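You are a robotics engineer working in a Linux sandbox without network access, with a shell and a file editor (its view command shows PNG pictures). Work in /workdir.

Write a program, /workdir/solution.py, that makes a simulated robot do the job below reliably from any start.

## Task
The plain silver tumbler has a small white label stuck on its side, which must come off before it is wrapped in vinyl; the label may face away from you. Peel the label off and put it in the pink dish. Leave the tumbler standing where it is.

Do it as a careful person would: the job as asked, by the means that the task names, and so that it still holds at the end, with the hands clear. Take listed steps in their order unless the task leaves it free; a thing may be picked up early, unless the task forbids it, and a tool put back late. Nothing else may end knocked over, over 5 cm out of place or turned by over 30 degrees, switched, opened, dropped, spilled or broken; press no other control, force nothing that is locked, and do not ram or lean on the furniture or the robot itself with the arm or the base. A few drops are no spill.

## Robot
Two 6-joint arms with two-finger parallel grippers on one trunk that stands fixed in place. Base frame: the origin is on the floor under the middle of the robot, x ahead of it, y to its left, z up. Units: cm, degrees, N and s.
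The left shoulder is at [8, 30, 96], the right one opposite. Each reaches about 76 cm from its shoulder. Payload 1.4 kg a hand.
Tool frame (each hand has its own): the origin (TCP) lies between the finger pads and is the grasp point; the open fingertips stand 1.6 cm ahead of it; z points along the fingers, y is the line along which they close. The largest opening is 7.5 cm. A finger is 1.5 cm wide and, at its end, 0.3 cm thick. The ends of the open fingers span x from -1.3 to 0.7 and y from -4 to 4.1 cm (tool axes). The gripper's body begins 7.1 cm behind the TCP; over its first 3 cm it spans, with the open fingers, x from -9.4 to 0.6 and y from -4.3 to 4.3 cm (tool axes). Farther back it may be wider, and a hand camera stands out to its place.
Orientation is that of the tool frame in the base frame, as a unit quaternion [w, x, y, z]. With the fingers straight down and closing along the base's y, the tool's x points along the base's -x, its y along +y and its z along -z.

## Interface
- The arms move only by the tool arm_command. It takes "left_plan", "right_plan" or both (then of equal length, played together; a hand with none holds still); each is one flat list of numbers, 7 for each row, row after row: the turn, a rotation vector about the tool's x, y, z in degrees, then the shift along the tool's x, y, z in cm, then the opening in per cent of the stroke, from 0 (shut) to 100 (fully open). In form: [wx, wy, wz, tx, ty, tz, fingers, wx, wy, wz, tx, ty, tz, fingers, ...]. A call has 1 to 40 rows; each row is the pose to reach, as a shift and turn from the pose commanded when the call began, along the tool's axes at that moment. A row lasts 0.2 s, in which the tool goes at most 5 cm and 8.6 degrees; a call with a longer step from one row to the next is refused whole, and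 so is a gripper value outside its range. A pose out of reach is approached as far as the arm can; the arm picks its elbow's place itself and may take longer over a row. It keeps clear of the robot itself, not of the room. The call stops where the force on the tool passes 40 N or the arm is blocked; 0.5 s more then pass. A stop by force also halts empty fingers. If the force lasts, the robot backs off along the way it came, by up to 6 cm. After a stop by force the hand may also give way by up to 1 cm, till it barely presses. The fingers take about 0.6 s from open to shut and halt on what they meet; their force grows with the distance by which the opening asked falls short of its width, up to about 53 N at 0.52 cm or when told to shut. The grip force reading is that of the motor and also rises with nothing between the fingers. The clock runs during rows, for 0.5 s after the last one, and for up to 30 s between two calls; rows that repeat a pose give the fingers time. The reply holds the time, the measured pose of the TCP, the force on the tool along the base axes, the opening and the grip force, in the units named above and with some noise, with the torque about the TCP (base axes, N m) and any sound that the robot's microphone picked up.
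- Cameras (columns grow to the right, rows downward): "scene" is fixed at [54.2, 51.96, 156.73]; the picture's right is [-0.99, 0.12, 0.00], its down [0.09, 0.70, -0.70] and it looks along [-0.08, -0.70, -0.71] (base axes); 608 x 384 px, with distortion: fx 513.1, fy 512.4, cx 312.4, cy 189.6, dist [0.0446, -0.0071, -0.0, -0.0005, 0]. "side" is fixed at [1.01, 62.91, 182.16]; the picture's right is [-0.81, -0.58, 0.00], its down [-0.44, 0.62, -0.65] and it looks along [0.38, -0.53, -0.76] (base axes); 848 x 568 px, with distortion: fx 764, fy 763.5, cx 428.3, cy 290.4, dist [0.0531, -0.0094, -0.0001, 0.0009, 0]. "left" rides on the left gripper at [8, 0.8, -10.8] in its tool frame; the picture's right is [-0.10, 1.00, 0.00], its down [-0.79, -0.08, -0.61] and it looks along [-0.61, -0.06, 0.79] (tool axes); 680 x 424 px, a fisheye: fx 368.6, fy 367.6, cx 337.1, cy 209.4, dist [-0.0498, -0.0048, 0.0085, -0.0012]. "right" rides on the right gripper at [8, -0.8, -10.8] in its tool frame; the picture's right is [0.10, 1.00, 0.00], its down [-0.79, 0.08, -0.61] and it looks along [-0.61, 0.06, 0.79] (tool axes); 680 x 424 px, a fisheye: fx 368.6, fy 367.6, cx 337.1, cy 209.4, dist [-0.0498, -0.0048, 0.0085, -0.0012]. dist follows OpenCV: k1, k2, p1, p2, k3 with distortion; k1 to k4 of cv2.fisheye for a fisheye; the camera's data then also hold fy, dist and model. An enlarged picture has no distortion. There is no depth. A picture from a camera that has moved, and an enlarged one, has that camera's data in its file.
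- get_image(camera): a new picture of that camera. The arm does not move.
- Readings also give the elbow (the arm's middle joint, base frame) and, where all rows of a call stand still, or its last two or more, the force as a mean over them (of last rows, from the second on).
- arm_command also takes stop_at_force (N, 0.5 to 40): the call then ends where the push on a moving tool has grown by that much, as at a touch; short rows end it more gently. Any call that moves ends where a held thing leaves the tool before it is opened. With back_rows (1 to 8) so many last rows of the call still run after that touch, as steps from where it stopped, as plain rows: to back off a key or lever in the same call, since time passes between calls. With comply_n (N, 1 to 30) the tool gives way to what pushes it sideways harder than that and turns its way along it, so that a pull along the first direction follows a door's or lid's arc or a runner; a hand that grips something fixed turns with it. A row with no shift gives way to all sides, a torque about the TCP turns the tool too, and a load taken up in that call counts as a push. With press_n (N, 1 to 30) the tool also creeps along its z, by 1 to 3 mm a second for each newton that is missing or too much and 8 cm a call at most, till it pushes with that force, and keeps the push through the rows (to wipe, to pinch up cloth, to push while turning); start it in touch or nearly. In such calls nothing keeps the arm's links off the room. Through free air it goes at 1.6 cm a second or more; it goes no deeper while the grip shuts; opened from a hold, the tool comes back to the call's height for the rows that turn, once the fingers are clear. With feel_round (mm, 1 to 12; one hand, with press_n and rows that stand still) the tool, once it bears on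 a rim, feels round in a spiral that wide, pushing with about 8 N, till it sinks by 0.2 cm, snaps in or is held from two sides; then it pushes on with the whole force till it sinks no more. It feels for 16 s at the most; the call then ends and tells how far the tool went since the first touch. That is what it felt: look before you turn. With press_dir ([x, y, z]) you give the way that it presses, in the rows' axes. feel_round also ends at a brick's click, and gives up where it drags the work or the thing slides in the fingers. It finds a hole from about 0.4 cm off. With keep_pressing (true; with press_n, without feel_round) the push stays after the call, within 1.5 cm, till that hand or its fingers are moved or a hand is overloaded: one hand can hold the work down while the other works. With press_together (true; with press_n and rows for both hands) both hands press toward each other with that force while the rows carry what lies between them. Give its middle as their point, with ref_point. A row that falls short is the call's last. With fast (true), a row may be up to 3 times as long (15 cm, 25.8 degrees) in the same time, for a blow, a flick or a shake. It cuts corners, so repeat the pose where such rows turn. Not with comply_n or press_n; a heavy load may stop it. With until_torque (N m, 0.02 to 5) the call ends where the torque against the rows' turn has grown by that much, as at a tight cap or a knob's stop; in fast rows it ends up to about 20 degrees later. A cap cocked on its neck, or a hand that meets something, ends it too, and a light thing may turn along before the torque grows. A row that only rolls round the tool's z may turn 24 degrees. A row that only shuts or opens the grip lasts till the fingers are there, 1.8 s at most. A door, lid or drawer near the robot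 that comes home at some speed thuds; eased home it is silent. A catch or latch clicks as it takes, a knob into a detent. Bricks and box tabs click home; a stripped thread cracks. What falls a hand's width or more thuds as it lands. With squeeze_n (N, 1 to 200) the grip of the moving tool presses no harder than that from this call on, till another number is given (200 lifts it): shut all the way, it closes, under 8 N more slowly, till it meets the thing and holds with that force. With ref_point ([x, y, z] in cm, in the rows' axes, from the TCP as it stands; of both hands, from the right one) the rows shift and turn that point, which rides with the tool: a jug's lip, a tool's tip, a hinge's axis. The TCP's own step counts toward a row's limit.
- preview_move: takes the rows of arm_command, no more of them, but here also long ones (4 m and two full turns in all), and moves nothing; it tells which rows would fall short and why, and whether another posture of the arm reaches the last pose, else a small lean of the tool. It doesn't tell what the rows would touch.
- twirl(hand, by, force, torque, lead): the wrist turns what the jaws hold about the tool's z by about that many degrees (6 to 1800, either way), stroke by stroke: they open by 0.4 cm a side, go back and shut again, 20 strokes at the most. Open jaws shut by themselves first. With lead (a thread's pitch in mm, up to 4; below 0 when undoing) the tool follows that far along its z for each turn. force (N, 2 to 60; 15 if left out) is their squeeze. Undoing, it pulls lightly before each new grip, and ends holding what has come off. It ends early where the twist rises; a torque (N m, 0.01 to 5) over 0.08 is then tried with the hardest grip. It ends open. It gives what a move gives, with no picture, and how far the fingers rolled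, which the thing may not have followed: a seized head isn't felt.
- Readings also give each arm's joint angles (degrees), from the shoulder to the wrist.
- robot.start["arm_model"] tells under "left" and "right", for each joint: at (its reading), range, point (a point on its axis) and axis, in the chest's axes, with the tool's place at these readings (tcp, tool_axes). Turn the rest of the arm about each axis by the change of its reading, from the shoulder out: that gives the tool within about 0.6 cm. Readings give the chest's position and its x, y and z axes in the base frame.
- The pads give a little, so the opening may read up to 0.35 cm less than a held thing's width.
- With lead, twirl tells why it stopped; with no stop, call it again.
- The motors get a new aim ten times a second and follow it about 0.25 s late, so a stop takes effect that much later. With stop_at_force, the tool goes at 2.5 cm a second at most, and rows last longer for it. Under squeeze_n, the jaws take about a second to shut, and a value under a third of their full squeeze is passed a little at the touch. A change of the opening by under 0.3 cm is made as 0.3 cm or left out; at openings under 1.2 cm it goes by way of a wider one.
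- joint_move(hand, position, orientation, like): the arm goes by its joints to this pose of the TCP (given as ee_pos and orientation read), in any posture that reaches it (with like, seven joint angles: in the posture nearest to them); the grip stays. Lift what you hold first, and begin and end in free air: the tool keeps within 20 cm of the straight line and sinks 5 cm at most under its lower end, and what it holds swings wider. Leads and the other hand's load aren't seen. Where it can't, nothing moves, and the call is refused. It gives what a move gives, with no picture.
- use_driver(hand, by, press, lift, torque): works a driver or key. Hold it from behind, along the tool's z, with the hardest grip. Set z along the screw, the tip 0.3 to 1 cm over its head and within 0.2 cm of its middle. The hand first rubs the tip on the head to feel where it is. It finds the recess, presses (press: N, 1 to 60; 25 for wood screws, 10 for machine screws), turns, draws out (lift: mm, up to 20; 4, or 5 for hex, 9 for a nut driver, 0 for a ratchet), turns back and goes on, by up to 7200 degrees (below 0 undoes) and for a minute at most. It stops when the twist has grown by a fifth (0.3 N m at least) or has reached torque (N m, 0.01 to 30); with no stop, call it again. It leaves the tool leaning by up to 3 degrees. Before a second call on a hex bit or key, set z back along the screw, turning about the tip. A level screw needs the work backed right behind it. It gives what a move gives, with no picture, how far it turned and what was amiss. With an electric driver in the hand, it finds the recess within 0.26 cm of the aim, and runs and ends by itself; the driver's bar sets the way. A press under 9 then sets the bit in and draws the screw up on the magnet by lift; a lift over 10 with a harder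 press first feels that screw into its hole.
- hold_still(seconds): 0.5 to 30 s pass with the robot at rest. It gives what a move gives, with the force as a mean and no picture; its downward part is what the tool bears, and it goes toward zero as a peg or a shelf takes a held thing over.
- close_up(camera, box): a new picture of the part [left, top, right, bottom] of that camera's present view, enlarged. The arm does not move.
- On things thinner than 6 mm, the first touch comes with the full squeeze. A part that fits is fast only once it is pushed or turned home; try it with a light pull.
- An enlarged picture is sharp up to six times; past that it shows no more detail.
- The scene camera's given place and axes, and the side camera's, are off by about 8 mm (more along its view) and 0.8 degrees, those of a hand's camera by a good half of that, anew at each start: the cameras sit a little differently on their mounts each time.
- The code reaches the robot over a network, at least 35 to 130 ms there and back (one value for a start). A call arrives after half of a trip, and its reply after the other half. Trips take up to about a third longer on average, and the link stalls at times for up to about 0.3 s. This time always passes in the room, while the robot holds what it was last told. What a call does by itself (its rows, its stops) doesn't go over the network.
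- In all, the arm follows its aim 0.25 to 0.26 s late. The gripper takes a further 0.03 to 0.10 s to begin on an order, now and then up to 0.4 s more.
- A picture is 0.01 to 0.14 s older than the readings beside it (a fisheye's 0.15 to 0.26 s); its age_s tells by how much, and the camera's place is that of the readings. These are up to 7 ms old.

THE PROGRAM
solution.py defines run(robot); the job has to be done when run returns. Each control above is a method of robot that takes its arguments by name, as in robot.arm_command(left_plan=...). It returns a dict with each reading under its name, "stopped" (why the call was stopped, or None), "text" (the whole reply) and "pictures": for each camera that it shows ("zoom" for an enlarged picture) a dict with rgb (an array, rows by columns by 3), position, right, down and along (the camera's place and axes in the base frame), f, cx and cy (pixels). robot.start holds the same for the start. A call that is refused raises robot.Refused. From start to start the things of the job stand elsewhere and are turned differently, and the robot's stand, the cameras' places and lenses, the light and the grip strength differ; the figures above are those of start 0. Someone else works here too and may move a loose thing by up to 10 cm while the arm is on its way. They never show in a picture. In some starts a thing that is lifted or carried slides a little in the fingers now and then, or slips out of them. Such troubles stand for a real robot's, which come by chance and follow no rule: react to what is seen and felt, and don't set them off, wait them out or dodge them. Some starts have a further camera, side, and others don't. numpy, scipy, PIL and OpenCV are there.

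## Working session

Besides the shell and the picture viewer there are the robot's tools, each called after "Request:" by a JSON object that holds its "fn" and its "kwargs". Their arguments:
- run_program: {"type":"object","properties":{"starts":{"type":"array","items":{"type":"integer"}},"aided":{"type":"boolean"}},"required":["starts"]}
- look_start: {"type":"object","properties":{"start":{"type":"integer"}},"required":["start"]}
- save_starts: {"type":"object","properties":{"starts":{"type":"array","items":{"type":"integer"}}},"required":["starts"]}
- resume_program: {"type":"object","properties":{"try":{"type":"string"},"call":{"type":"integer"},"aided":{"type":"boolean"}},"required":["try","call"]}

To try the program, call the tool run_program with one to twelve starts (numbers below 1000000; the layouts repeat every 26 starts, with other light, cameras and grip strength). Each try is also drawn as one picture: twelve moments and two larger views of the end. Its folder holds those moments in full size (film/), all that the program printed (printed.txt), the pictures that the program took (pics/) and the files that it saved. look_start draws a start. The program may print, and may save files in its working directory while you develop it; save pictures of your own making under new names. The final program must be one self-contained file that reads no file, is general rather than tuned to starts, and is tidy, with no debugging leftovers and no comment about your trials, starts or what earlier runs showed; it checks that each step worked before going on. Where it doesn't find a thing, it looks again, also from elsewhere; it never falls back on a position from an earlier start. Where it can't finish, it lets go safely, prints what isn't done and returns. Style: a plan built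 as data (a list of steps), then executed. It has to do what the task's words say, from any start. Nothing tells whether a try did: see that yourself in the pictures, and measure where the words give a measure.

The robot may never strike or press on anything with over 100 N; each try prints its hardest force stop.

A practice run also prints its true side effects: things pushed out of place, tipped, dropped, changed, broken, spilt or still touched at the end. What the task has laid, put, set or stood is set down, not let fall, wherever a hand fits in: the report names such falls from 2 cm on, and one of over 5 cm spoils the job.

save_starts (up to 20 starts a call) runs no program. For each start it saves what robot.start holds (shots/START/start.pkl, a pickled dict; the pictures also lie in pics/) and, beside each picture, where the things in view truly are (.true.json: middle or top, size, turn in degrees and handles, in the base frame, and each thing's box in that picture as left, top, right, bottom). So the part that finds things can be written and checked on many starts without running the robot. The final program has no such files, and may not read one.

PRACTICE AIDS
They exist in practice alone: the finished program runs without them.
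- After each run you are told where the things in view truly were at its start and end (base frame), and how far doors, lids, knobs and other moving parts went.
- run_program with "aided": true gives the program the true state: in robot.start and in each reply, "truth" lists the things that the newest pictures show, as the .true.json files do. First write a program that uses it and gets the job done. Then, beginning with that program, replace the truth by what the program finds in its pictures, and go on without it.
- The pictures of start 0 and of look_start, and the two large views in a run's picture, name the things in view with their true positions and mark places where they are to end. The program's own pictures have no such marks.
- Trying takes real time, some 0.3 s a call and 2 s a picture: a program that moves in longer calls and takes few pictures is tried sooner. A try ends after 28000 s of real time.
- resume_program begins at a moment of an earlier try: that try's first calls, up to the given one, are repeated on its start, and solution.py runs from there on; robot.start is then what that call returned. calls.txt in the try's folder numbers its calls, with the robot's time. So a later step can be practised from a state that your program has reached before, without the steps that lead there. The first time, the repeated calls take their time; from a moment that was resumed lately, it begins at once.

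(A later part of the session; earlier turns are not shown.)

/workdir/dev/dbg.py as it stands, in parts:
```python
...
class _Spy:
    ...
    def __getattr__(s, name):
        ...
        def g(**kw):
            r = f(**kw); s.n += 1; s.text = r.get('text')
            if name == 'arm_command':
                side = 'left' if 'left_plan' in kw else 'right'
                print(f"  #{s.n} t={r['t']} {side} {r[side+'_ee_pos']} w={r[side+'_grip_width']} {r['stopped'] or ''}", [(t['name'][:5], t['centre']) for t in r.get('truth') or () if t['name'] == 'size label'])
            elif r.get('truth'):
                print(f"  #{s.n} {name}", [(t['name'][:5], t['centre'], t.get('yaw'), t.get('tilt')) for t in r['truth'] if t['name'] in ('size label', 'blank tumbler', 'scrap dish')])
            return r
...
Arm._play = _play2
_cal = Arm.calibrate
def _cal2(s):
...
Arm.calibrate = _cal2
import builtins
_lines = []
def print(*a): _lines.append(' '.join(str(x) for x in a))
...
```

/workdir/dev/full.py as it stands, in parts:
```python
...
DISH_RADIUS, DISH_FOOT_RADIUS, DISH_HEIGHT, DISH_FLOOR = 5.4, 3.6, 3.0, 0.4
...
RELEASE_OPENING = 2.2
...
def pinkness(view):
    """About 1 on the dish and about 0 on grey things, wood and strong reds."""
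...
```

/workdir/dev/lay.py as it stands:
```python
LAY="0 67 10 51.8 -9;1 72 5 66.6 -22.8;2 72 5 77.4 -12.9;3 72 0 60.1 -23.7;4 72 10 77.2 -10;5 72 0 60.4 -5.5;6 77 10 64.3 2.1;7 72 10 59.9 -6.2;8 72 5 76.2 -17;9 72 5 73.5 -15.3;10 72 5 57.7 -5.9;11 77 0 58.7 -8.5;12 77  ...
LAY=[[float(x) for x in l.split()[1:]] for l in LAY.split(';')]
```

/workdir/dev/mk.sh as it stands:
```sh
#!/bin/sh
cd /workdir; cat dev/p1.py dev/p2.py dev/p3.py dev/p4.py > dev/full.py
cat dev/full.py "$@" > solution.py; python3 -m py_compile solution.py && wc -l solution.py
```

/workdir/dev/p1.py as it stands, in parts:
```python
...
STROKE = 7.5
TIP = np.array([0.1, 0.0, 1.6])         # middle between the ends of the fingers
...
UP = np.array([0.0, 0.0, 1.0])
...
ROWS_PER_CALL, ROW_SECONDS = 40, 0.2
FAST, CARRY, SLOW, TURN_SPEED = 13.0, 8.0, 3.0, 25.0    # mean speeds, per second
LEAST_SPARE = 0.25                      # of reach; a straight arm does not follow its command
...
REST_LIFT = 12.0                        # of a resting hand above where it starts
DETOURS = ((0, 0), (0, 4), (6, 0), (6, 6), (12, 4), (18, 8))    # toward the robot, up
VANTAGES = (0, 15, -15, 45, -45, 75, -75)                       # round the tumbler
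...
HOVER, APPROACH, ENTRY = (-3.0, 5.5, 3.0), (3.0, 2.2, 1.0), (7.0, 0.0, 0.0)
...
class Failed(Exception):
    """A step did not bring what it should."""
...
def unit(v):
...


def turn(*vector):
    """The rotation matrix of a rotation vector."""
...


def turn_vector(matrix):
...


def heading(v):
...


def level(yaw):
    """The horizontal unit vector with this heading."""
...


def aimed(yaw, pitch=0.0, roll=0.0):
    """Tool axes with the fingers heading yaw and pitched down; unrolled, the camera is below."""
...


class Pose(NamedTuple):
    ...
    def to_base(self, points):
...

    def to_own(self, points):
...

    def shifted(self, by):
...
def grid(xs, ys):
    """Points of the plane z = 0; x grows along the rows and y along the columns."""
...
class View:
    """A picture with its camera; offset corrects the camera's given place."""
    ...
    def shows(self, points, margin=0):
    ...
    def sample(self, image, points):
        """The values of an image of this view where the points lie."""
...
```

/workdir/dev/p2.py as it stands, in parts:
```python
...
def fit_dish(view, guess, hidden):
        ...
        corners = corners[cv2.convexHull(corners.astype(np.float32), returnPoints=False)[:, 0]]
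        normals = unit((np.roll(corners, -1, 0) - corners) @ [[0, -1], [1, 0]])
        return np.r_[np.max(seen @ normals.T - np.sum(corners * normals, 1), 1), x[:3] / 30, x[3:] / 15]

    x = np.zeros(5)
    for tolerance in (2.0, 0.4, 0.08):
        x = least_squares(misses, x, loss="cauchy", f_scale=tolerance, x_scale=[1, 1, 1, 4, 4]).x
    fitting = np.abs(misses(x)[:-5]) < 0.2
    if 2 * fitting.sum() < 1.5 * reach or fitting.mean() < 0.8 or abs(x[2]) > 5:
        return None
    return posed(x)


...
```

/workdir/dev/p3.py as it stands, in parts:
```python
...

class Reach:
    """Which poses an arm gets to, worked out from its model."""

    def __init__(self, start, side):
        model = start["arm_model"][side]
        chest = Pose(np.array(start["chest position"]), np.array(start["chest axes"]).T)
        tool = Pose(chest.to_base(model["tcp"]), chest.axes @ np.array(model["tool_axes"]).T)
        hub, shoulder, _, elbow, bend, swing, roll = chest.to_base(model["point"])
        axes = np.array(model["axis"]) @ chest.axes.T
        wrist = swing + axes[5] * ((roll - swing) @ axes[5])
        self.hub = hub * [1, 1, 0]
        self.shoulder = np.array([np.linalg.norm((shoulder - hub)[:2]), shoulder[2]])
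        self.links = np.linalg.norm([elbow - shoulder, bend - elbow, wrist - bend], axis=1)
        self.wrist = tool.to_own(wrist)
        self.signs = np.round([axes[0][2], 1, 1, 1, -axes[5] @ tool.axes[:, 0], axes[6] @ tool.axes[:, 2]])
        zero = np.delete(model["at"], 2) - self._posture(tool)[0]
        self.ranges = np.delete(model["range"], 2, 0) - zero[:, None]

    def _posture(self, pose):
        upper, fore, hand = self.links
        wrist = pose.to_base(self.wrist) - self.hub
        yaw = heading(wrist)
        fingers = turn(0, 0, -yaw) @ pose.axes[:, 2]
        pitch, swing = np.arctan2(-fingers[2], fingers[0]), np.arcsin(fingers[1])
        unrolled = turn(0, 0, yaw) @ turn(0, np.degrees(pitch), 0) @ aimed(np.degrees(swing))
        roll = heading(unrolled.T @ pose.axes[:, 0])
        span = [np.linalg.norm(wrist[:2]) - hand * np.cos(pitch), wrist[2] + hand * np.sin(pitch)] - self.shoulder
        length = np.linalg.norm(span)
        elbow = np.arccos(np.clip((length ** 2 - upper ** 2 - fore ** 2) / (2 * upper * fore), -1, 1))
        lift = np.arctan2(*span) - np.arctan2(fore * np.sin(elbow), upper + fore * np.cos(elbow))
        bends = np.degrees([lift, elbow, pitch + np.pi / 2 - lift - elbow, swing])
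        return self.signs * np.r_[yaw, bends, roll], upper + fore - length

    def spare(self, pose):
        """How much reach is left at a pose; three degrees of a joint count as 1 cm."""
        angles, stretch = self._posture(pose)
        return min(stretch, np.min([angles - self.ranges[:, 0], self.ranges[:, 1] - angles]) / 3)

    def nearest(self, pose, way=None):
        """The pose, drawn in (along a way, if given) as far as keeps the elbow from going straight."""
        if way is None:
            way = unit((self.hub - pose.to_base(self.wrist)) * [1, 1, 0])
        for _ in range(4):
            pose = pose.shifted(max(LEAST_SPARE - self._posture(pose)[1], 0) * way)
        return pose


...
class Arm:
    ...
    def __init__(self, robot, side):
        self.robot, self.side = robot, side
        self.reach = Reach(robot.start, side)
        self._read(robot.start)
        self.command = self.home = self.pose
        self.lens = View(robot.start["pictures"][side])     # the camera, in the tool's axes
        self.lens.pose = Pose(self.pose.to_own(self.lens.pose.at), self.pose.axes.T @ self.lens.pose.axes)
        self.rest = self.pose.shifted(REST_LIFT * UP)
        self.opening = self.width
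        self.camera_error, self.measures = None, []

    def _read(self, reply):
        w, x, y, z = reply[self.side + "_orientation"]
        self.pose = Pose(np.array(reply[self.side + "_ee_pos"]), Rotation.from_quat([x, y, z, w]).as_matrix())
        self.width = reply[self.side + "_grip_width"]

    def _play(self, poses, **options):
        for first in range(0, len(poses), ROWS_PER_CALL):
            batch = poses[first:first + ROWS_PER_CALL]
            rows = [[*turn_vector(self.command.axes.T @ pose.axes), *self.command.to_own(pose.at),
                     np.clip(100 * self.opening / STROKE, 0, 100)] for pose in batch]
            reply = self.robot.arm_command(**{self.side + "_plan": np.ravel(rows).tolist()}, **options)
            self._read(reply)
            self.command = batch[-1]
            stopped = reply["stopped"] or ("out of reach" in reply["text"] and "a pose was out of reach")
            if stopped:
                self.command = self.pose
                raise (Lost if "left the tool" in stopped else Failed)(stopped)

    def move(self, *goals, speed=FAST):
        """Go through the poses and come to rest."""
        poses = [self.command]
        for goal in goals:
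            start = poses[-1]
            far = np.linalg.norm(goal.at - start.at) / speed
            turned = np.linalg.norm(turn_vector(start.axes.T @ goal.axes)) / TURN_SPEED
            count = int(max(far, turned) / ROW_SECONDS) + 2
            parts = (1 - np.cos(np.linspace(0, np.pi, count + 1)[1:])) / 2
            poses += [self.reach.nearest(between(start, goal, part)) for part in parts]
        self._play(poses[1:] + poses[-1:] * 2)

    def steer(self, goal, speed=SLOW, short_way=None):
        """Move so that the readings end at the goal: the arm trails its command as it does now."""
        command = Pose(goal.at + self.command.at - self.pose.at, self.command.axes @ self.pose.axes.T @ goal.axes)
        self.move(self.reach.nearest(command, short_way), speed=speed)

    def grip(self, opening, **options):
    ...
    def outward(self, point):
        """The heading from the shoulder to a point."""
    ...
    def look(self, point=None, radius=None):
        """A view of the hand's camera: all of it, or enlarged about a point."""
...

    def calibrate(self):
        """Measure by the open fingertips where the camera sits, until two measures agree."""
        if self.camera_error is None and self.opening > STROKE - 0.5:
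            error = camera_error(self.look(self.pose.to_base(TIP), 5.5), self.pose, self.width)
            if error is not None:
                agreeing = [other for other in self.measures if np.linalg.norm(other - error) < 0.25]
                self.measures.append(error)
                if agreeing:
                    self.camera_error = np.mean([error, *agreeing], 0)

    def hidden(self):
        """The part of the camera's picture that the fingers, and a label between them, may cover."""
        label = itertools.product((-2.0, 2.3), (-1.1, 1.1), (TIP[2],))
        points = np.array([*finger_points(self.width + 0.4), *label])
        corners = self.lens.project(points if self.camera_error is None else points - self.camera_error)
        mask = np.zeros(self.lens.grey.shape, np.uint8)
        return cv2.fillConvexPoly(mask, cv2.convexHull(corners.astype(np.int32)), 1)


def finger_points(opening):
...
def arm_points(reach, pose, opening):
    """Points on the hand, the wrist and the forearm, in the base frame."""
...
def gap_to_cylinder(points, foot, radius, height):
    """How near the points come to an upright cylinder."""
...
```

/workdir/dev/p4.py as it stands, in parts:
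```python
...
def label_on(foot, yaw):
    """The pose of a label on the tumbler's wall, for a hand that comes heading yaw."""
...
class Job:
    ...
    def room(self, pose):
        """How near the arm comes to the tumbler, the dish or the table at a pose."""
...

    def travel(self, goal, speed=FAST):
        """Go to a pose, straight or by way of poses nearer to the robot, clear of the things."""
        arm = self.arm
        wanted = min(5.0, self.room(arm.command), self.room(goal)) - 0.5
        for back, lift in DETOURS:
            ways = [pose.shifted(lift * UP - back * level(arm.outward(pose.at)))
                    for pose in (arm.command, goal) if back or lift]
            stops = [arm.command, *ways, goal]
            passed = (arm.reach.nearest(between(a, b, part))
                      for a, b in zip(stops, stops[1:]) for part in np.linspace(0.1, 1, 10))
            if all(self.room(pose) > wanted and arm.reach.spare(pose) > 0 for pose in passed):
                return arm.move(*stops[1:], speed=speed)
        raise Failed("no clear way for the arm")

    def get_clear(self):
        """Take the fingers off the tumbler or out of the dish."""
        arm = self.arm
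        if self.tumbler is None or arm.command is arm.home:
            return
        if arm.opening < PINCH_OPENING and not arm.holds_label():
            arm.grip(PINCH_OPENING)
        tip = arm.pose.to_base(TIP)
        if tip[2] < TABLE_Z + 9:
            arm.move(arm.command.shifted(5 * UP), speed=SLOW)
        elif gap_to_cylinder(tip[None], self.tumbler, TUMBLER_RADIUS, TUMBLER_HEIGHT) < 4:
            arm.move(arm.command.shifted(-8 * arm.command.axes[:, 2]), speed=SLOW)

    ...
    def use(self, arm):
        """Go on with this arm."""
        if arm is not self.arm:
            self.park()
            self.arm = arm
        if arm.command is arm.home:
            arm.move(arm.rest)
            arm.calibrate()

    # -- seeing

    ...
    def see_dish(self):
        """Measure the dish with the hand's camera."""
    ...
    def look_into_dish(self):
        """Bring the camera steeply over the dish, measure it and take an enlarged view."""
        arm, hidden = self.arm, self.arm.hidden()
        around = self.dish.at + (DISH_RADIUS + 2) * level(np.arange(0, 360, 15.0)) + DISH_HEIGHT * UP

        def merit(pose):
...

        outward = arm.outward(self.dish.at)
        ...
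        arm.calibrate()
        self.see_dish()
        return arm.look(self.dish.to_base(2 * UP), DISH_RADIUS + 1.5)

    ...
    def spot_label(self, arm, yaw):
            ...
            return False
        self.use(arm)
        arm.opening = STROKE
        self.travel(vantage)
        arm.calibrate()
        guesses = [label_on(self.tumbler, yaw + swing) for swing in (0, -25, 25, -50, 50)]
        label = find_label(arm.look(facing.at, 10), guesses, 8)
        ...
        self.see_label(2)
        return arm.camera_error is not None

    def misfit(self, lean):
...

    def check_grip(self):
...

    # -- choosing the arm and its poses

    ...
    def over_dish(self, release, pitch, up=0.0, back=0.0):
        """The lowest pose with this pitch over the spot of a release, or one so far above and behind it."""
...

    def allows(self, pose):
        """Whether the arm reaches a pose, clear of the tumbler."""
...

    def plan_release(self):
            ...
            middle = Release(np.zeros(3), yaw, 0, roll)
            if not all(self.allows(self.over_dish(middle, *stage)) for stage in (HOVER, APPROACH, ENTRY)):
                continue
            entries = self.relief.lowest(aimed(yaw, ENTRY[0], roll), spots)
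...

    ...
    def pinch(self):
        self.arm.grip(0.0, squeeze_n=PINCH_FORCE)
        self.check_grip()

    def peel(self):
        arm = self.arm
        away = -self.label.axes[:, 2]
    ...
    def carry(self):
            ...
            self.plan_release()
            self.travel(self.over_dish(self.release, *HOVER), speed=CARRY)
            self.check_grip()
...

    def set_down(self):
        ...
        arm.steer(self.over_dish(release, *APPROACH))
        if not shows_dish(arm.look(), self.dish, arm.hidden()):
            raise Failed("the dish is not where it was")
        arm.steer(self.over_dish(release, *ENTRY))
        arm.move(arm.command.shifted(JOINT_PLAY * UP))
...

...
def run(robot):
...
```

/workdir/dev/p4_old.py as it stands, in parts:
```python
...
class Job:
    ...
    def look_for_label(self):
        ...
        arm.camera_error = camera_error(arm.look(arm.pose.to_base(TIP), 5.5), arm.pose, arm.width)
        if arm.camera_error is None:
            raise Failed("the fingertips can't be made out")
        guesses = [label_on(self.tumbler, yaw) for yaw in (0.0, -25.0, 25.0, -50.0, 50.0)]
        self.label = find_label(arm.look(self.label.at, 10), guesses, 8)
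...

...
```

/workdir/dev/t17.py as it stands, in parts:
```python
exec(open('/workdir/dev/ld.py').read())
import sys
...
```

View /workdir/pics/m.png

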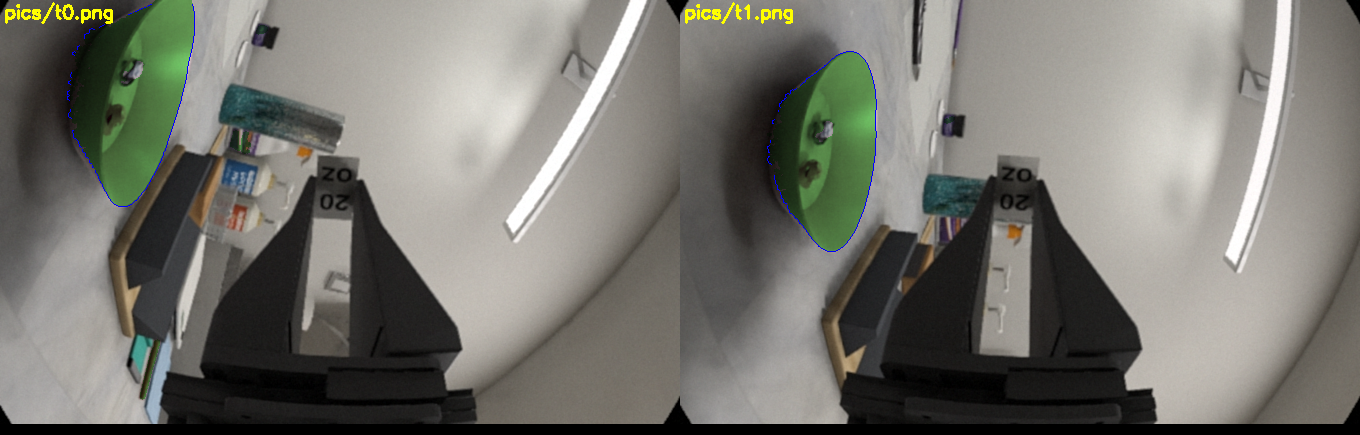

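```bash
cd /workdir && cp dev/p3.py dev/p3_b.py && cp dev/p4.py dev/p4_b.py && python3 - <<'E'
p=open('dev/p3.py').read()
a=p.index('class Reach:');b=p.index('    def _read(self, reply):')
p=p[:a]+'''class Reach:
    """An arm's kinematics, worked out from its model.

    A posture is six angles: the heading of the arm's plane, the upper arm's lean from upright,
    the bends of the elbow and the wrist in that plane, the hand's swing out of it, and its roll.
    """

    def __init__(self, start, side):
        model = start["arm_model"][side]
        chest = Pose(np.array(start["chest position"]), np.array(start["chest axes"]).T)
        tool = Pose(chest.to_base(model["tcp"]), chest.axes @ np.array(model["tool_axes"]).T)
        hub, shoulder, _, elbow, bend, swing, roll = chest.to_base(model["point"])
        axes = np.array(model["axis"]) @ chest.axes.T
        wrist = swing + axes[5] * ((roll - swing) @ axes[5])
        self.hub = hub * [1, 1, 0]
        self.shoulder = np.array([np.linalg.norm((shoulder - hub)[:2]), shoulder[2]])
        self.links = np.linalg.norm([elbow - shoulder, bend - elbow, wrist - bend], axis=1)
        self.wrist = tool.to_own(wrist)
        self.signs = np.round([axes[0][2], 1, 1, 1, -axes[5] @ tool.axes[:, 0], axes[6] @ tool.axes[:, 2]])
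        zero = np.delete(model["at"], 2) - self.signs * self._posture(tool)[0]
        self.ranges = np.delete(model["range"], 2, 0) - zero[:, None]

    def _posture(self, pose):
        """The posture for a pose, and how much farther the arm could stretch there."""
        upper, fore, hand = self.links
        wrist = pose.to_base(self.wrist) - self.hub
        yaw = heading(wrist)
        fingers = turn(0, 0, -yaw) @ pose.axes[:, 2]
        pitch, swing = np.arctan2(-fingers[2], fingers[0]), np.arcsin(fingers[1])
        unrolled = turn(0, 0, yaw) @ turn(0, np.degrees(pitch), 0) @ aimed(np.degrees(swing))
        roll = heading(unrolled.T @ pose.axes[:, 0])
        span = [np.linalg.norm(wrist[:2]) - hand * np.cos(pitch), wrist[2] + hand * np.sin(pitch)] - self.shoulder
        length = np.linalg.norm(span)
        elbow = np.arccos(np.clip((length ** 2 - upper ** 2 - fore ** 2) / (2 * upper * fore), -1, 1))
        lean = np.arctan2(*span) - np.arctan2(fore * np.sin(elbow), upper + fore * np.cos(elbow))
        bends = np.degrees([lean, elbow, pitch + np.pi / 2 - lean - elbow, swing])
        return np.r_[yaw, bends, roll], upper + fore - length

    def _pose(self, posture):
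        yaw, *bends, swing, roll = posture
        leans = np.radians(np.cumsum(bends))
        out, up = self.shoulder + [self.links @ np.sin(leans), self.links @ np.cos(leans)]
        axes = turn(0, 0, yaw) @ turn(0, sum(bends) - 90, 0) @ aimed(swing, 0, roll)
        return Pose(self.hub + out * level(yaw) + up * UP - axes @ self.wrist, axes)

    def spare(self, pose):
        """How much reach is left at a pose; three degrees of a joint count as 1 cm."""
        posture, stretch = self._posture(pose)
        angles = self.signs * posture
        return min(stretch, np.min([angles - self.ranges[:, 0], self.ranges[:, 1] - angles]) / 3)

    def nearest(self, pose, way=None):
        """The pose, drawn in (along a way, if given) as far as keeps the elbow from going straight."""
        if way is None:
            way = unit((self.hub - pose.to_base(self.wrist)) * [1, 1, 0])
        for _ in range(4):
            pose = pose.shifted(max(LEAST_SPARE - self._posture(pose)[1], 0) * way)
        return pose

    def straight(self, start, goal, parts):
        """Poses on the straight way from one pose to the other."""
        rotation = turn_vector(start.axes.T @ goal.axes)
        return [self.nearest(Pose(start.at + part * (goal.at - start.at), start.axes @ turn(*part * rotation)))
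                for part in parts]

    def sweep(self, start, goal, parts):
        """Poses on the way that turns each joint evenly; fingers level at both ends stay so."""
        first, last = (self._posture(self.nearest(pose))[0] for pose in (start, goal))
        return [self._pose(first + part * (last - first)) for part in parts]


class Arm:
    """One arm: what it was told, what it reads and what its camera sees."""

    def __init__(self, robot, side):
        self.robot, self.side = robot, side
        self.reach = Reach(robot.start, side)
        self._read(robot.start)
        self.command = self.home = self.pose
        self.rest = Pose(self.pose.at + REST_LIFT * UP, aimed(*CALIBRATION_TURNS[0]))
        self.opening = self.width
        self.lens = View(robot.start["pictures"][side])     # the camera, in the tool's axes
        self.lens.pose = Pose(self.pose.to_own(self.lens.pose.at), self.pose.axes.T @ self.lens.pose.axes)
        self.camera_error = None

'''+p[b:]
a=p.index('    def move(self');b=p.index('    def steer(')
p=p[:a]+'''    def move(self, *goals, speed=FAST, sweep=False):
        """Go through the poses, straight or by even turns of the joints, and come to rest."""
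        way = self.reach.sweep if sweep else self.reach.straight
        poses = [self.command]
        for goal in goals:
            probes = way(poses[-1], goal, np.linspace(0, 1, 9))
            seconds = 8 * max(max(np.linalg.norm(b.at - a.at) / speed,
                                  np.linalg.norm(turn_vector(a.axes.T @ b.axes)) / TURN_SPEED)
                              for a, b in zip(probes, probes[1:]))
            phases = np.linspace(0, np.pi, int(seconds / ROW_SECONDS) + 3)[1:]
            poses += way(poses[-1], goal, (1 - np.cos(phases)) / 2)
        self._play(poses[1:] + poses[-1:] * 2)

'''+p[b:]
a=p.index('    def calibrate(self');b=p.index('    def hidden(')
p=p[:a]+'''    def calibrate(self):
        """Measure where the camera sits, by the open fingertips, until two grounds give the same."""
        self.opening = STROKE
        errors = []
        for angles in CALIBRATION_TURNS:
            self.move(Pose(self.rest.at, aimed(*angles)))
            error = camera_error(self.look(self.pose.to_base(TIP), 5.5), self.pose, self.width)
            if error is None:
                continue
            agreeing = [other for other in errors if np.linalg.norm(other - error) < 0.15]
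            errors.append(error)
            if agreeing:
                self.camera_error = np.mean([error, *agreeing], 0)
                return
        if not errors:
            raise Failed("the hand's camera does not make out the fingertips")
        self.camera_error = np.median(errors, 0)

'''+p[b:]
open('dev/p3.py','w').write(p)

p=open('dev/p4.py').read()
a=p.index('    def travel(self');b=p.index('    def get_clear(')
p=p[:a]+'''    def travel(self, goal, speed=FAST):
        """Go to a pose, directly or by way of poses nearer to the robot, clear of the things."""
        arm, reach = self.arm, self.arm.reach
        wanted = min(5.0, self.room(arm.command), self.room(goal)) - 0.5
        for (back, lift), ends in itertools.product(DETOURS, ([arm.command], [goal], [arm.command, goal])):
            ways = [pose.shifted(lift * UP - back * level(arm.outward(pose.at))) for pose in ends if back or lift]
            stops = [arm.command, *ways, goal]
            passed = (pose for ends in zip(stops, stops[1:]) for pose in reach.sweep(*ends, np.linspace(0, 1, 12)))
            if all(reach.spare(reach.nearest(pose)) > 0 for pose in stops[1:]) and all(
                    self.room(pose) > wanted for pose in passed):
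                return arm.move(*stops[1:], speed=speed, sweep=True)
        raise Failed("no clear way for the arm")

'''+p[b:]
p=p.replace('''        if arm.command is arm.home:
            arm.move(arm.rest)
            arm.calibrate()
''','''        if arm.camera_error is None:
            arm.calibrate()
''')
p=p.replace('''        arm.calibrate()
        self.see_dish()
''','''        self.see_dish()
''')
p=p.replace('''        self.travel(vantage)
        arm.calibrate()
''','''        self.travel(vantage)
''')
p=p.replace("        return arm.camera_error is not None\n","        return True\n")
p=p.replace('''        self.use(arm)
        arm.opening = STROKE
        self.travel(vantage)''','''        self.use(arm)
        arm.opening = STROKE
        self.travel(vantage)''')
p=p.replace('''    def allows(self, pose):''','''    def hover(self, release):
        """A pose before the dish from which the camera, straight beside the fingers, sees all of it."""
        pitch, up, back = HOVER
        return self.over_dish(release._replace(roll=np.copysign(90, release.roll)), pitch, up + self.attempt, back)

    def allows(self, pose):''')
p=p.replace('''            if not all(self.allows(self.over_dish(middle, *stage)) for stage in (HOVER, APPROACH, ENTRY)):
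''','''            stages = self.hover(middle), self.over_dish(middle, *APPROACH), self.over_dish(middle, *ENTRY)
            if not all(map(self.allows, stages)):
''')
p=p.replace("self.travel(self.over_dish(self.release, *HOVER), speed=CARRY)","self.travel(self.hover(self.release), speed=CARRY)")
open('dev/p4.py','w').write(p)

p=open('dev/p1.py').read()
p=p.replace("DETOURS =","CALIBRATION_TURNS = ((0, 70), (10, 62), (-10, 66), (20, 70), (0, 55), (-20, 75))     # yaw, pitch\nDETOURS =")
open('dev/p1.py','w').write(p)
p=open('dev/p2.py').read()
p=p.replace("fitting.mean() < 0.8","fitting.mean() < 0.65")
open('dev/p2.py','w').write(p)
p=open('dev/dbg.py').read()
a=p.index('_cal = Arm.calibrate');b=p.index('import builtins')
open('dev/dbg.py','w').write(p[:a]+p[b:])
E
dev/mk.sh dev/dbg.py
cat > dev/mock.py <<'E'
# kinematic mock: no pictures, vision answered from the truth
exec(open('/workdir/dev/ld.py').read());exec(open('/workdir/dev/lay.py').read())
import builtins,sys,copy
class Refused(Exception): pass
class Mock:
    Refused=Refused
    def __init__(s,i,tum,dish,yaw=0.,faults=()):
        s.start=pickle.load(open(f'/workdir/shots/{i}/start.pkl','rb'))
        s.tum=np.r_[tum,80.];s.dish=np.r_[dish,80.];s.label=label_on(s.tum,yaw);s.held=None;s.on=True;s.dropped=None
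        s.arms={k:Arm(s,k) for k in('left','right')};s.t=0;s.notes=[];s.faults=Counter(faults);s.minroom=9;s.maxpitch=0
    def fault(s,k):
        if s.faults[k]>0: s.faults[k]-=1;return True
    def reply(s,**k):
        r=dict(stopped=None,text='',pictures={});r.update(k)
        for n,a in s.arms.items():
            x,y,z,w=Rotation.from_matrix(a.pose.axes).as_quat();r[n+'_ee_pos']=a.pose.at.tolist();r[n+'_orientation']=[w,x,y,z];r[n+'_grip_width']=a.width
        return r
    def arm_command(s,**k):
        n='left' if 'left_plan' in k else 'right';a=s.arms[n];rows=np.reshape(k[n+'_plan'],(-1,7));p0=prev=a.pose;assert len(rows)<=40
        for r in rows:
            p=Pose(p0.to_base(r[3:6]),p0.axes@turn(*r[:3]))
            if np.linalg.norm(p.at-prev.at)>5 or np.linalg.norm(turn_vector(prev.axes.T@p.axes))>8.6: s.notes.append('STEP');raise Refused('step')
            if a.reach.spare(p)<-.3: s.notes.append('REACH %s'%a.reach._posture(p)[0].round());return s.reply(text='out of reach')
            prev=a.pose=p;s.t+=.2;tip=p.to_base(TIP)
            if r[6]==0 and s.on and np.linalg.norm(tip-s.label.at)<1 and not s.fault('pinch'): s.held=n;s.on=False
            if r[6]>0 and s.held==n: s.held=None;s.dropped=tip
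            a.width=1.6 if s.held==n else r[6]*.075
            if s.held==n and tip[2]>88: s.maxpitch=max(s.maxpitch,abs(np.degrees(np.arcsin(p.axes[2,2]))))
            pts=arm_points(a.reach,p,a.width)
            if np.linalg.norm(tip-s.label.at)>6: s.minroom=min(s.minroom,gap_to_cylinder(pts,s.tum,3.7,20.5))
            if np.linalg.norm((tip-s.dish)[:2])>7: s.minroom=min(s.minroom,gap_to_cylinder(pts,s.dish,5.4,3))
        s.t+=.5;return s.reply()
    def get_image(s,camera): return s.reply(pictures={camera:s.picture(camera)})
    def close_up(s,camera,box): return s.reply(pictures={'zoom':s.picture(camera)})
    def picture(s,c):
        d=dict(s.start['pictures'][c])
        if c in s.arms:
            a=s.arms[c];d['position']=a.pose.to_base(a.lens.pose.at);d['right'],d['down'],d['along']=(a.pose.axes@a.lens.pose.axes).T
        return d
M=None;rng=np.random.default_rng(1)
find_tumbler=lambda v:M.tum+rng.normal(0,1.,3)*[1,1,0]
find_dish=lambda v:(0 if M.fault('dish') else .5,M.dish+rng.normal(0,1.,3)*[1,1,0])
def fit_dish(v,g,h):
    rim=M.dish+5.4*level(np.arange(0,360,10.))+3*UP;f=np.mean(v.shows(rim)&(v.sample(h,rim)==0))
    if f<.95: M.notes.append('seen %.2f'%f)
    return None if f<.6 or M.fault('fit') else Pose(M.dish+rng.normal(0,.3,3),np.eye(3))
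shows_dish=lambda *a:not M.fault('shows')
white_area=lambda *a:0 if M.dropped is None or np.linalg.norm((M.dropped-M.dish)[:2])>4 else 3
def find_scraps(*a):
    c=grid(*[np.arange(-.8,.9,.2)]*2).reshape(-1,3);c=c[np.linalg.norm(c,axis=1)<1.0];w=level(rng.uniform(0,360));return np.concatenate([c+1.5*w,c-1.1*w])
def find_label(v,g,span):
    ok=M.on and v.shows(M.label.at) and unit(M.label.at-v.pose.at)@M.label.axes[:,2]>.45 and not M.fault('label')
    return M.label if ok else None
camera_error=lambda *a:np.zeros(3)
def trial(i,tum,dish,**k):
    global M,print
    M=Mock(i,tum,dish,**k);out=[];print=lambda *a:out.append(' '.join(map(str,a)))
    t0=time.time()
    try: run(M)
    finally: print=builtins.print
    tr=[(out[j-1][:14],l[11:]) for j,l in enumerate(out) if l.startswith('  trouble')]
    print(i,np.round(tum),np.round(dish),out[-1][:28 if out[-1][0]=='N' else 4],'t %.0f room %.1f pitch %.0f'%(M.t,M.minroom,M.maxpitch),'drop',None if M.dropped is None else (M.dropped-M.dish).round(1),M.notes or '',tr or '',flush=True)
E
cat > dev/t18.py <<'E'
exec(open('/workdir/dev/mock.py').read())
from multiprocessing import Pool
def f(i):
    global rng;rng=np.random.default_rng(i);L=LAY[i%26];trial(i%26,L[:2],L[2:])
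Pool(4).map(f,range(26))
E
nproc; time OMP_NUM_THREADS=1 python3 dev/t18.py
```

```text
1152 solution.py
2
2 [72.  5.] [ 77. -13.] Done t 72 room 4.7 pitch 4 drop [-1.2 -0.9  3.5]  
6 [77. 10.] [64.  2.] Done t 64 room 2.9 pitch 4 drop [-1.   1.2  2.7]  
0 [67. 10.] [52. -9.] Done t 66 room 6.3 pitch 4 drop [-1.6  0.6  2.8]  
4 [72. 10.] [ 77. -10.] Done t 73 room 3.6 pitch 5 drop [-2.  -0.4  3.3]  
3 [72.  0.] [ 60. -24.] Done t 65 room 4.6 pitch 4 drop [-1.3 -0.1  2.9]  
7 [72. 10.] [60. -6.] Done t 66 room 6.3 pitch 4 drop [-1.1 -0.1  1.8]  
1 [72.  5.] [ 67. -23.] Done t 64 room 6.3 pitch 4 drop [-0.7 -0.8  2.1]  
5 [72.  0.] [60. -6.] Done t 71 room 2.7 pitch 4 drop [-0.   1.8  2.5]  
8 [72.  5.] [ 76. -17.] Done t 71 room 6.3 pitch 4 drop [-0.7  0.4  2.7]  
10 [72.  5.] [58. -6.] Done t 72 room 4.5 pitch 4 drop [0.1 0.8 2.3]  
12 [77.  5.] [ 61. -19.] Done t 65 room 5.3 pitch 5 drop [-1.1  0.3  2.6]  
9 [72.  5.] [ 74. -15.] Done t 66 room 5.8 pitch 4 drop [-1.6  0.4  2.5]  
14 [77.  5.] [ 80. -12.] Done t 66 room 5.9 pitch 5 drop [-2.3 -0.6  3.3]  
11 [77.  0.] [59. -8.] Done t 66 room 2.9 pitch 4 drop [-0.5  0.6  2.3]  
13 [77.  5.] [ 69. -19.] Done t 70 room 6.2 pitch 7 drop [-0.8  0.9  2.9]  
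16 [72.  5.] [65. -8.] Done t 71 room 5.5 pitch 4 drop [-1.3 -0.1  2. ]  
15 [72. 10.] [65. -8.] Done t 65 room 6.2 pitch 5 drop [-1.2 -0.2  2.9]  
18 [72.  5.] [ 72. -10.] Done t 67 room 6.3 pitch 4 drop [ 0.3 -0.9  2.4]  
20 [67.  5.] [ 69. -12.] Done t 65 room 4.9 pitch 4 drop [-0.5 -1.4  2.3]  
17 [67.  5.] [ 56. -11.] Done t 72 room 4.8 pitch 4 drop [0.4 1.4 2.7]  
22 [72.  0.] [ 63. -14.] Done t 65 room 6.3 pitch 4 drop [-0.3 -1.9  2.1]  
19 [72. 10.] [54.  1.] Done t 71 room 1.9 pitch 5 drop [-1.1 -1.   2.5]  
21 [72.  5.] [ 65. -19.] Done t 64 room 6.3 pitch 4 drop [-0.7  0.4  2.3]  
24 [67. 10.] [63. -2.] Done t 72 room 3.7 pitch 4 drop [-1.7  0.   2.4]  
23 [77.  5.] [ 71. -24.] Done t 64 room 6.2 pitch 5 drop [-1.6 -0.2  2.6]  
25 [67.  5.] [ 50. -13.] Done t 73 room 6.3 pitch 4 drop [-1.   0.5  2.6]  
real	0m25.527s
user	0m48.581s
sys	0m0.445s
```

```bash
cd /workdir && python3 - <<'E'
p=open('dev/mock.py').read()
p=p.replace("yaw=0.,faults=()):","yaw=0.,faults=(),event=None):\n        s.event=event")
p=p.replace("        s.t+=.5;return s.reply()","""        if s.event and s.t>s.event[0]:
            _,what,by=s.event;s.event=None;by=np.r_[by,0];s.notes.append('moved %s %s at %.0f'%(what,by[:2].round(),s.t))
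            if what=='dish':
                s.dish=s.dish+by
                if s.dropped is not None: s.dropped=s.dropped+by
            else: s.tum=s.tum+by;s.label=s.label.shifted(by)
        s.t+=.5;return s.reply()""")
p=p.replace("M.notes.append('seen %.2f'%f)","M.notes.append('seen %.1f'%f)")
p=p.replace("shows_dish=lambda *a:not M.fault('shows')","shows_dish=lambda v,d,h:np.linalg.norm((d.at-M.dish)[:2])<2.5 and not M.fault('shows')")
p=p.replace("""    ok=M.on and""","""    near=min(np.abs(x.to_own(v.pose.at+(M.label.at-v.pose.at)*np.linalg.norm(x.at-v.pose.at)/np.linalg.norm(M.label.at-v.pose.at))[:2]).max() for x in g)<span and abs(np.log(np.linalg.norm(g[0].at-v.pose.at)/np.linalg.norm(M.label.at-v.pose.at)))<.3
    ok=near and M.on and""")
open('dev/mock.py','w').write(p)
E
cat > dev/t19.py <<'E'
exec(open('/workdir/dev/mock.py').read())
from multiprocessing import Pool
def f(i):
    global rng;rng=np.random.default_rng(i);L=np.array(LAY[i%26]);what=sys.argv[1]
    while 1:
        by=level(rng.uniform(0,360))[:2]*rng.uniform(5,10);t,d=L[:2]+by*(what=='tum'),L[2:]+by*(what=='dish')
        if np.linalg.norm(t-d)>11 and 52<d[0]<82 and t[0]<78: break
    trial(i%26,L[:2],L[2:],event=(rng.uniform(0,48 if what=='dish' else 25),what,by))
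Pool(2).map(f,range(int(sys.argv[2]),int(sys.argv[3])))
E
time OMP_NUM_THREADS=1 python3 dev/t19.py dish 0 52 | cut -c1-260
```

```text
7 [72. 10.] [60. -6.] Done t 75 room 6.3 pitch 4 drop [-0.8  0.6  2.5] ['moved dish [-7. -7.] at 42', 'seen 0.8'] 
0 [67. 10.] [52. -9.] Done t 75 room 5.6 pitch 4 drop [-1.   0.6  2.5] ['moved dish [5. 1.] at 43', 'seen 0.9'] 
1 [72.  5.] [ 67. -23.] Done t 69 room 6.3 pitch 4 drop [-1.5 -0.7  2.5] ['moved dish [-10.  -1.] at 8'] 
8 [72.  5.] [ 76. -17.] Done t 84 room 5.9 pitch 4 drop [-1.5 -0.7  2.8] ['moved dish [-5.  9.] at 17', 'seen 0.4'] [('carry it to th', 'the hand does not see the dish')]
2 [72.  5.] [ 77. -13.] Done t 68 room 3.5 pitch 4 drop [-1.2 -0.1  3.2] ['moved dish [-0.  6.] at 41', 'seen 0.9'] 
9 [72.  5.] [ 74. -15.] Done t 66 room 4.9 pitch 4 drop [-1.5 -1.2  3.1] ['moved dish [ 4. -5.] at 31', 'seen 0.7'] 
3 [72.  0.] [ 60. -24.] Done t 74 room 4.9 pitch 4 drop [-1.2  0.6  2.5] ['moved dish [5. 3.] at 41'] 
10 [72.  5.] [58. -6.] Done t 69 room 4.5 pitch 4 drop [-2.   0.6  3.1] ['moved dish [ 6. -2.] at 42'] 
4 [72. 10.] [ 77. -10.] Done t 75 room 3.7 pitch 5 drop [-1.3  1.3  2.5] ['moved dish [-5. -4.] at 42'] 
11 [77.  0.] [59. -8.] Done t 75 room 2.7 pitch 4 drop [-1.6 -0.8  2. ] ['moved dish [5. 5.] at 29'] 
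5 [72.  0.] [60. -6.] Done t 77 room 2.9 pitch 4 drop [-0.5 -0.5  3.1] ['moved dish [ 3. -9.] at 25', 'seen 0.6'] 
12 [77.  5.] [ 61. -19.] Done t 93 room 4.1 pitch 5 drop [-1.2 -1.2  3. ] ['moved dish [-0. 10.] at 11', 'seen 0.6'] [('look into the ', 'the hand does not see the dish')]
6 [77. 10.] [64.  2.] Done t 67 room 3.3 pitch 4 drop [-1.2  0.1  2.1] ['moved dish [-7. -2.] at 19', 'seen 0.6'] 
13 [77.  5.] [ 69. -19.] Done t 67 room 6.2 pitch 5 drop [-1. -1.  3.] ['moved dish [ 6. -7.] at 40', 'seen 0.6'] 
21 [72.  5.] [ 65. -19.] Done t 71 room 5.7 pitch 7 drop [-0.4  0.7  2.8] ['moved dish [ 2. -8.] at 40'] 
14 [77.  5.] [ 80. -12.] Done t 89 room 5.9 pitch 5 drop [-2.6  0.2  3.1] ['moved dish [-3. -9.] at 31', 'seen 0.5'] [('carry it to th', 'the hand does not see the dish')]
22 [72.  0.] [ 63. -14.] Done t 64 room 3.7 pitch 4 drop [-0.8 -0.6  2. ] ['moved dish [-4.  4.] at 8', 'seen 0.9'] 
15 [72. 10.] [65. -8.] Done t 81 room 4.0 pitch 5 drop [-1.2 -0.3  2.5] ['moved dish [-3. -8.] at 17', 'seen 0.5'] [('carry it to th', 'the hand does not see the dish')]
23 [77.  5.] [ 71. -24.] Done t 79 room 6.2 pitch 5 drop [-0.7  0.1  2.1] ['moved dish [-3. -8.] at 8', 'seen 0.5'] [('look into the ', 'the hand does not see the dish')]
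16 [72.  5.] [65. -8.] Done t 69 room 6.3 pitch 4 drop [-1.1 -0.5  2.7] ['moved dish [-7. -3.] at 9'] 
24 [67. 10.] [63. -2.] Done t 72 room 2.5 pitch 4 drop [-1.3 -1.1  2.3] ['moved dish [-7. -3.] at 28'] 
17 [67.  5.] [ 56. -11.] Done t 73 room 4.5 pitch 8 drop [-1.   0.2  3.3] ['moved dish [ 3. -5.] at 29'] 
25 [67.  5.] [ 50. -13.] Done t 75 room 6.3 pitch 4 drop [0.  0.8 2. ] ['moved dish [3. 4.] at 16'] 
18 [72.  5.] [ 72. -10.] Done t 84 room 6.3 pitch 4 drop [-1.4 -0.7  2.9] ['moved dish [-7.  5.] at 14', 'seen 0.4'] [('carry it to th', 'the hand does not see the dish')]
0 [67. 10.] [52. -9.] Done t 69 room 3.6 pitch 4 drop [-1.3  2.   2.6] ['moved dish [8. 4.] at 42'] 
19 [72. 10.] [54.  1.] Done t 69 room 0.6 pitch 5 drop [-0.9 -1.2  2.3] ['moved dish [-1.  5.] at 18', 'seen 0.8'] 
1 [72.  5.] [ 67. -23.] Done t 71 room 6.3 pitch 4 drop [-1.1 -1.5  2.3] ['moved dish [-2. -6.] at 8', 'seen 0.7'] 
20 [67.  5.] [ 69. -12.] Done t 75 room 4.2 pitch 4 drop [-0.9 -0.7  2.8] ['moved dish [5. 5.] at 20', 'seen 0.6'] 
2 [72.  5.] [ 77. -13.] Done t 65 room 4.8 pitch 4 drop [-2.1 -0.4  3.4] ['moved dish [ 1. -5.] at 3', 'seen 0.8'] 
9 [72.  5.] [ 74. -15.] Not done: see that it lies i t 82 room 0.2 pitch 4 drop [ 2.1 -7.1  2.5] ['moved dish [-4.  6.] at 46'] [('see that it li', 'the label is not seen in the dish'), ('see that it li', 'the label is not seen in the dish')]
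3 [72.  0.] [ 60. -24.] Done t 67 room 6.3 pitch 8 drop [-1.4 -0.5  3. ] ['moved dish [7. 2.] at 25'] 
10 [72.  5.] [58. -6.] Done t 93 room 4.2 pitch 4 drop [-1.6  0.9  3. ] ['moved dish [3. 6.] at 45'] [('set it down in', 'the dish is not where it was')]
4 [72. 10.] [ 77. -10.] Done t 67 room 3.4 pitch 5 drop [-2.2 -0.6  3.6] ['moved dish [1. 7.] at 9'] 
11 [77.  0.] [59. -8.] Done t 74 room 5.1 pitch 4 drop [-1.  -0.   2.3] ['moved dish [-2. -8.] at 10', 'seen 0.7'] 
12 [77.  5.] [ 61. -19.] Done t 70 room 2.7 pitch 5 drop [-1.5  1.1  3.2] ['moved dish [-6.  1.] at 35'] 
5 [72.  0.] [60. -6.] Done t 76 room 2.7 pitch 4 drop [-1.8  0.3  2.9] ['moved dish [ 4. -3.] at 33'] 
13 [77.  5.] [ 69. -19.] Done t 65 room 6.0 pitch 5 drop [-1.3 -1.1  2.6] ['moved dish [-8. -0.] at 8'] 
6 [77. 10.] [64.  2.] Done t 73 room 2.9 pitch 4 drop [-0.3  0.9  2.2] ['moved dish [-5.  5.] at 36', 'seen 0.9'] 
14 [77.  5.] [ 80. -12.] Not done: see that it lies i t 82 room 2.2 pitch 5 drop [-1.   8.1  4.1] ['moved dish [-1. -8.] at 47', 'seen 0.7'] [('see that it li', 'the label is not seen in the dish'), ('see that it li', 'the label is not seen in the dish')]
7 [72. 10.] [60. -6.] Done t 94 room 5.6 pitch 4 drop [-0.8  0.2  3. ] ['moved dish [-7.  3.] at 45'] [('set it down in', 'the dish is not where it was')]
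15 [72. 10.] [65. -8.] Done t 71 room 4.4 pitch 5 drop [-1.5  0.   3.1] ['moved dish [ 8. -3.] at 9', 'seen 0.7'] 
8 [72.  5.] [ 76. -17.] Done t 85 room 4.0 pitch 4 drop [-0.6 -1.5  3.3] ['moved dish [0. 8.] at 24', 'seen 0.4', 'seen 0.9'] [('carry it to th', 'the hand does not see the dish')]
16 [72.  5.] [65. -8.] Done t 87 room 4.4 pitch 4 drop [-1.3 -0.6  3.3] ['moved dish [ 1. -7.] at 43'] [('set it down in', 'the dish is not where it was')]
23 [77.  5.] [ 71. -24.] Done t 82 room 6.2 pitch 5 drop [-0.9  2.1  3. ] ['moved dish [-5.  6.] at 20', 'seen 0.6'] [('carry it to th', 'the hand does not see the dish')]
17 [67.  5.] [ 56. -11.] Done t 73 room 6.3 pitch 4 drop [-1.5  1.2  2.5] ['moved dish [-3. -4.] at 2', 'seen 0.7'] 
24 [67. 10.] [63. -2.] Done t 75 room 6.3 pitch 4 drop [-1.6  0.1  2.3] ['moved dish [ 2. -9.] at 26', 'seen 0.9'] 
18 [72.  5.] [ 72. -10.] Done t 74 room 5.3 pitch 4 drop [-1.9 -1.   3.7] ['moved dish [5. 4.] at 20', 'seen 0.8'] 
25 [67.  5.] [ 50. -13.] Done t 72 room 6.3 pitch 4 drop [0.4 1.5 2.2] ['moved dish [ 6. -2.] at 16'] 
19 [72. 10.] [54.  1.] Done t 84 room 1.9 pitch 5 drop [-1.4 -0.8  2.5] ['moved dish [ 1. -9.] at 25', 'seen 0.6'] [('carry it to th', 'the hand does not see the dish')]
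20 [67.  5.] [ 69. -12.] Done t 67 room 5.0 pitch 4 drop [-1.3 -0.1  2.7] ['moved dish [ 4. -3.] at 14'] 
21 [72.  5.] [ 65. -19.] Done t 73 room 6.3 pitch 4 drop [-1.2 -0.9  2.2] ['moved dish [-0. -9.] at 23', 'seen 0.6'] 
22 [72.  0.] [ 63. -14.] Done t 71 room 3.1 pitch 4 drop [-0.9 -0.7  2.3] ['moved dish [-6.  5.] at 25', 'seen 0.8'] 
real	0m57.332s
user	1m46.046s
sys	0m0.351s
```

```bash
cd /workdir && python3 - <<'E'
p=open('dev/p4.py').read()
p=p.replace('''        if not shows_dish(arm.look(), self.dish, arm.hidden()):
            raise Failed("the dish is not where it was")
        arm.steer(self.over_dish(release, *ENTRY))''','''        self.check_dish_unmoved()
        arm.steer(self.over_dish(release, *ENTRY))''')
p=p.replace('''        self.check_grip()
        arm.grip(RELEASE_OPENING)
''','''        self.check_grip()
        self.check_dish_unmoved()
        arm.grip(RELEASE_OPENING)
''')
p=p.replace('''    # -- choosing the arm''','''    def check_dish_unmoved(self):
        if not shows_dish(self.arm.look(), self.dish, self.arm.hidden()):
            raise Failed("the dish is not where it was")

    # -- choosing the arm''')
open('dev/p4.py','w').write(p)
p=open('dev/dbg.py').read()
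p=p.replace("import builtins\n","""_shd = shows_dish
def shows_dish(view, dish, hidden):
    wall = dish.to_base((DISH_RADIUS - 1) * level(np.arange(0, 360, 10.0)) + (DISH_HEIGHT - 0.7) * UP)
    wall = wall[view.shows(wall) & (view.sample(hidden, wall) == 0)]
    print('     shows', np.sum(view.sample(pinkness(view), wall) > 0.5), 'of', len(wall)); return _shd(view, dish, hidden)
import builtins
""")
open('dev/dbg.py','w').write(p)
E
dev/mk.sh dev/dbg.py
time OMP_NUM_THREADS=1 python3 dev/t19.py tum 0 26 | cut -c1-300
cat > dev/t20.py <<'E'
exec(open('/workdir/dev/mock.py').read())
from multiprocessing import Pool
def f(i):
    global rng;rng=np.random.default_rng(i);L=np.array(LAY[i%26])
    F=[['dish']*1,['dish']*3,['fit']*1,['fit']*2,['label']*2,['label']*9,['pinch']*2,['pinch']*9,['shows']*2,['shows']*9][i%10]
    builtins.print(F[0],len(F),end=' ');trial(i%26,L[:2],L[2:],faults=F)
list(map(f,range(30)))
E
time OMP_NUM_THREADS=1 python3 dev/t20.py | cut -c1-260
```

```text
1161 solution.py
Still running in the background as job /tmp/bash_jobs.1000/412d890c898b (pid 5443).
```

```bash
cd /workdir; cat /tmp/bash_jobs.1000/412d890c898b/stdout | cut -c1-300; ps aux | grep dev/t | head -4; kill -- -$(cat /tmp/bash_jobs.1000/412d890c898b/pid)
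```

```text
1161 solution.py
agent     5577  0.0  0.0   4320  2700 ?        S    19:45   0:00 grep dev/t
```

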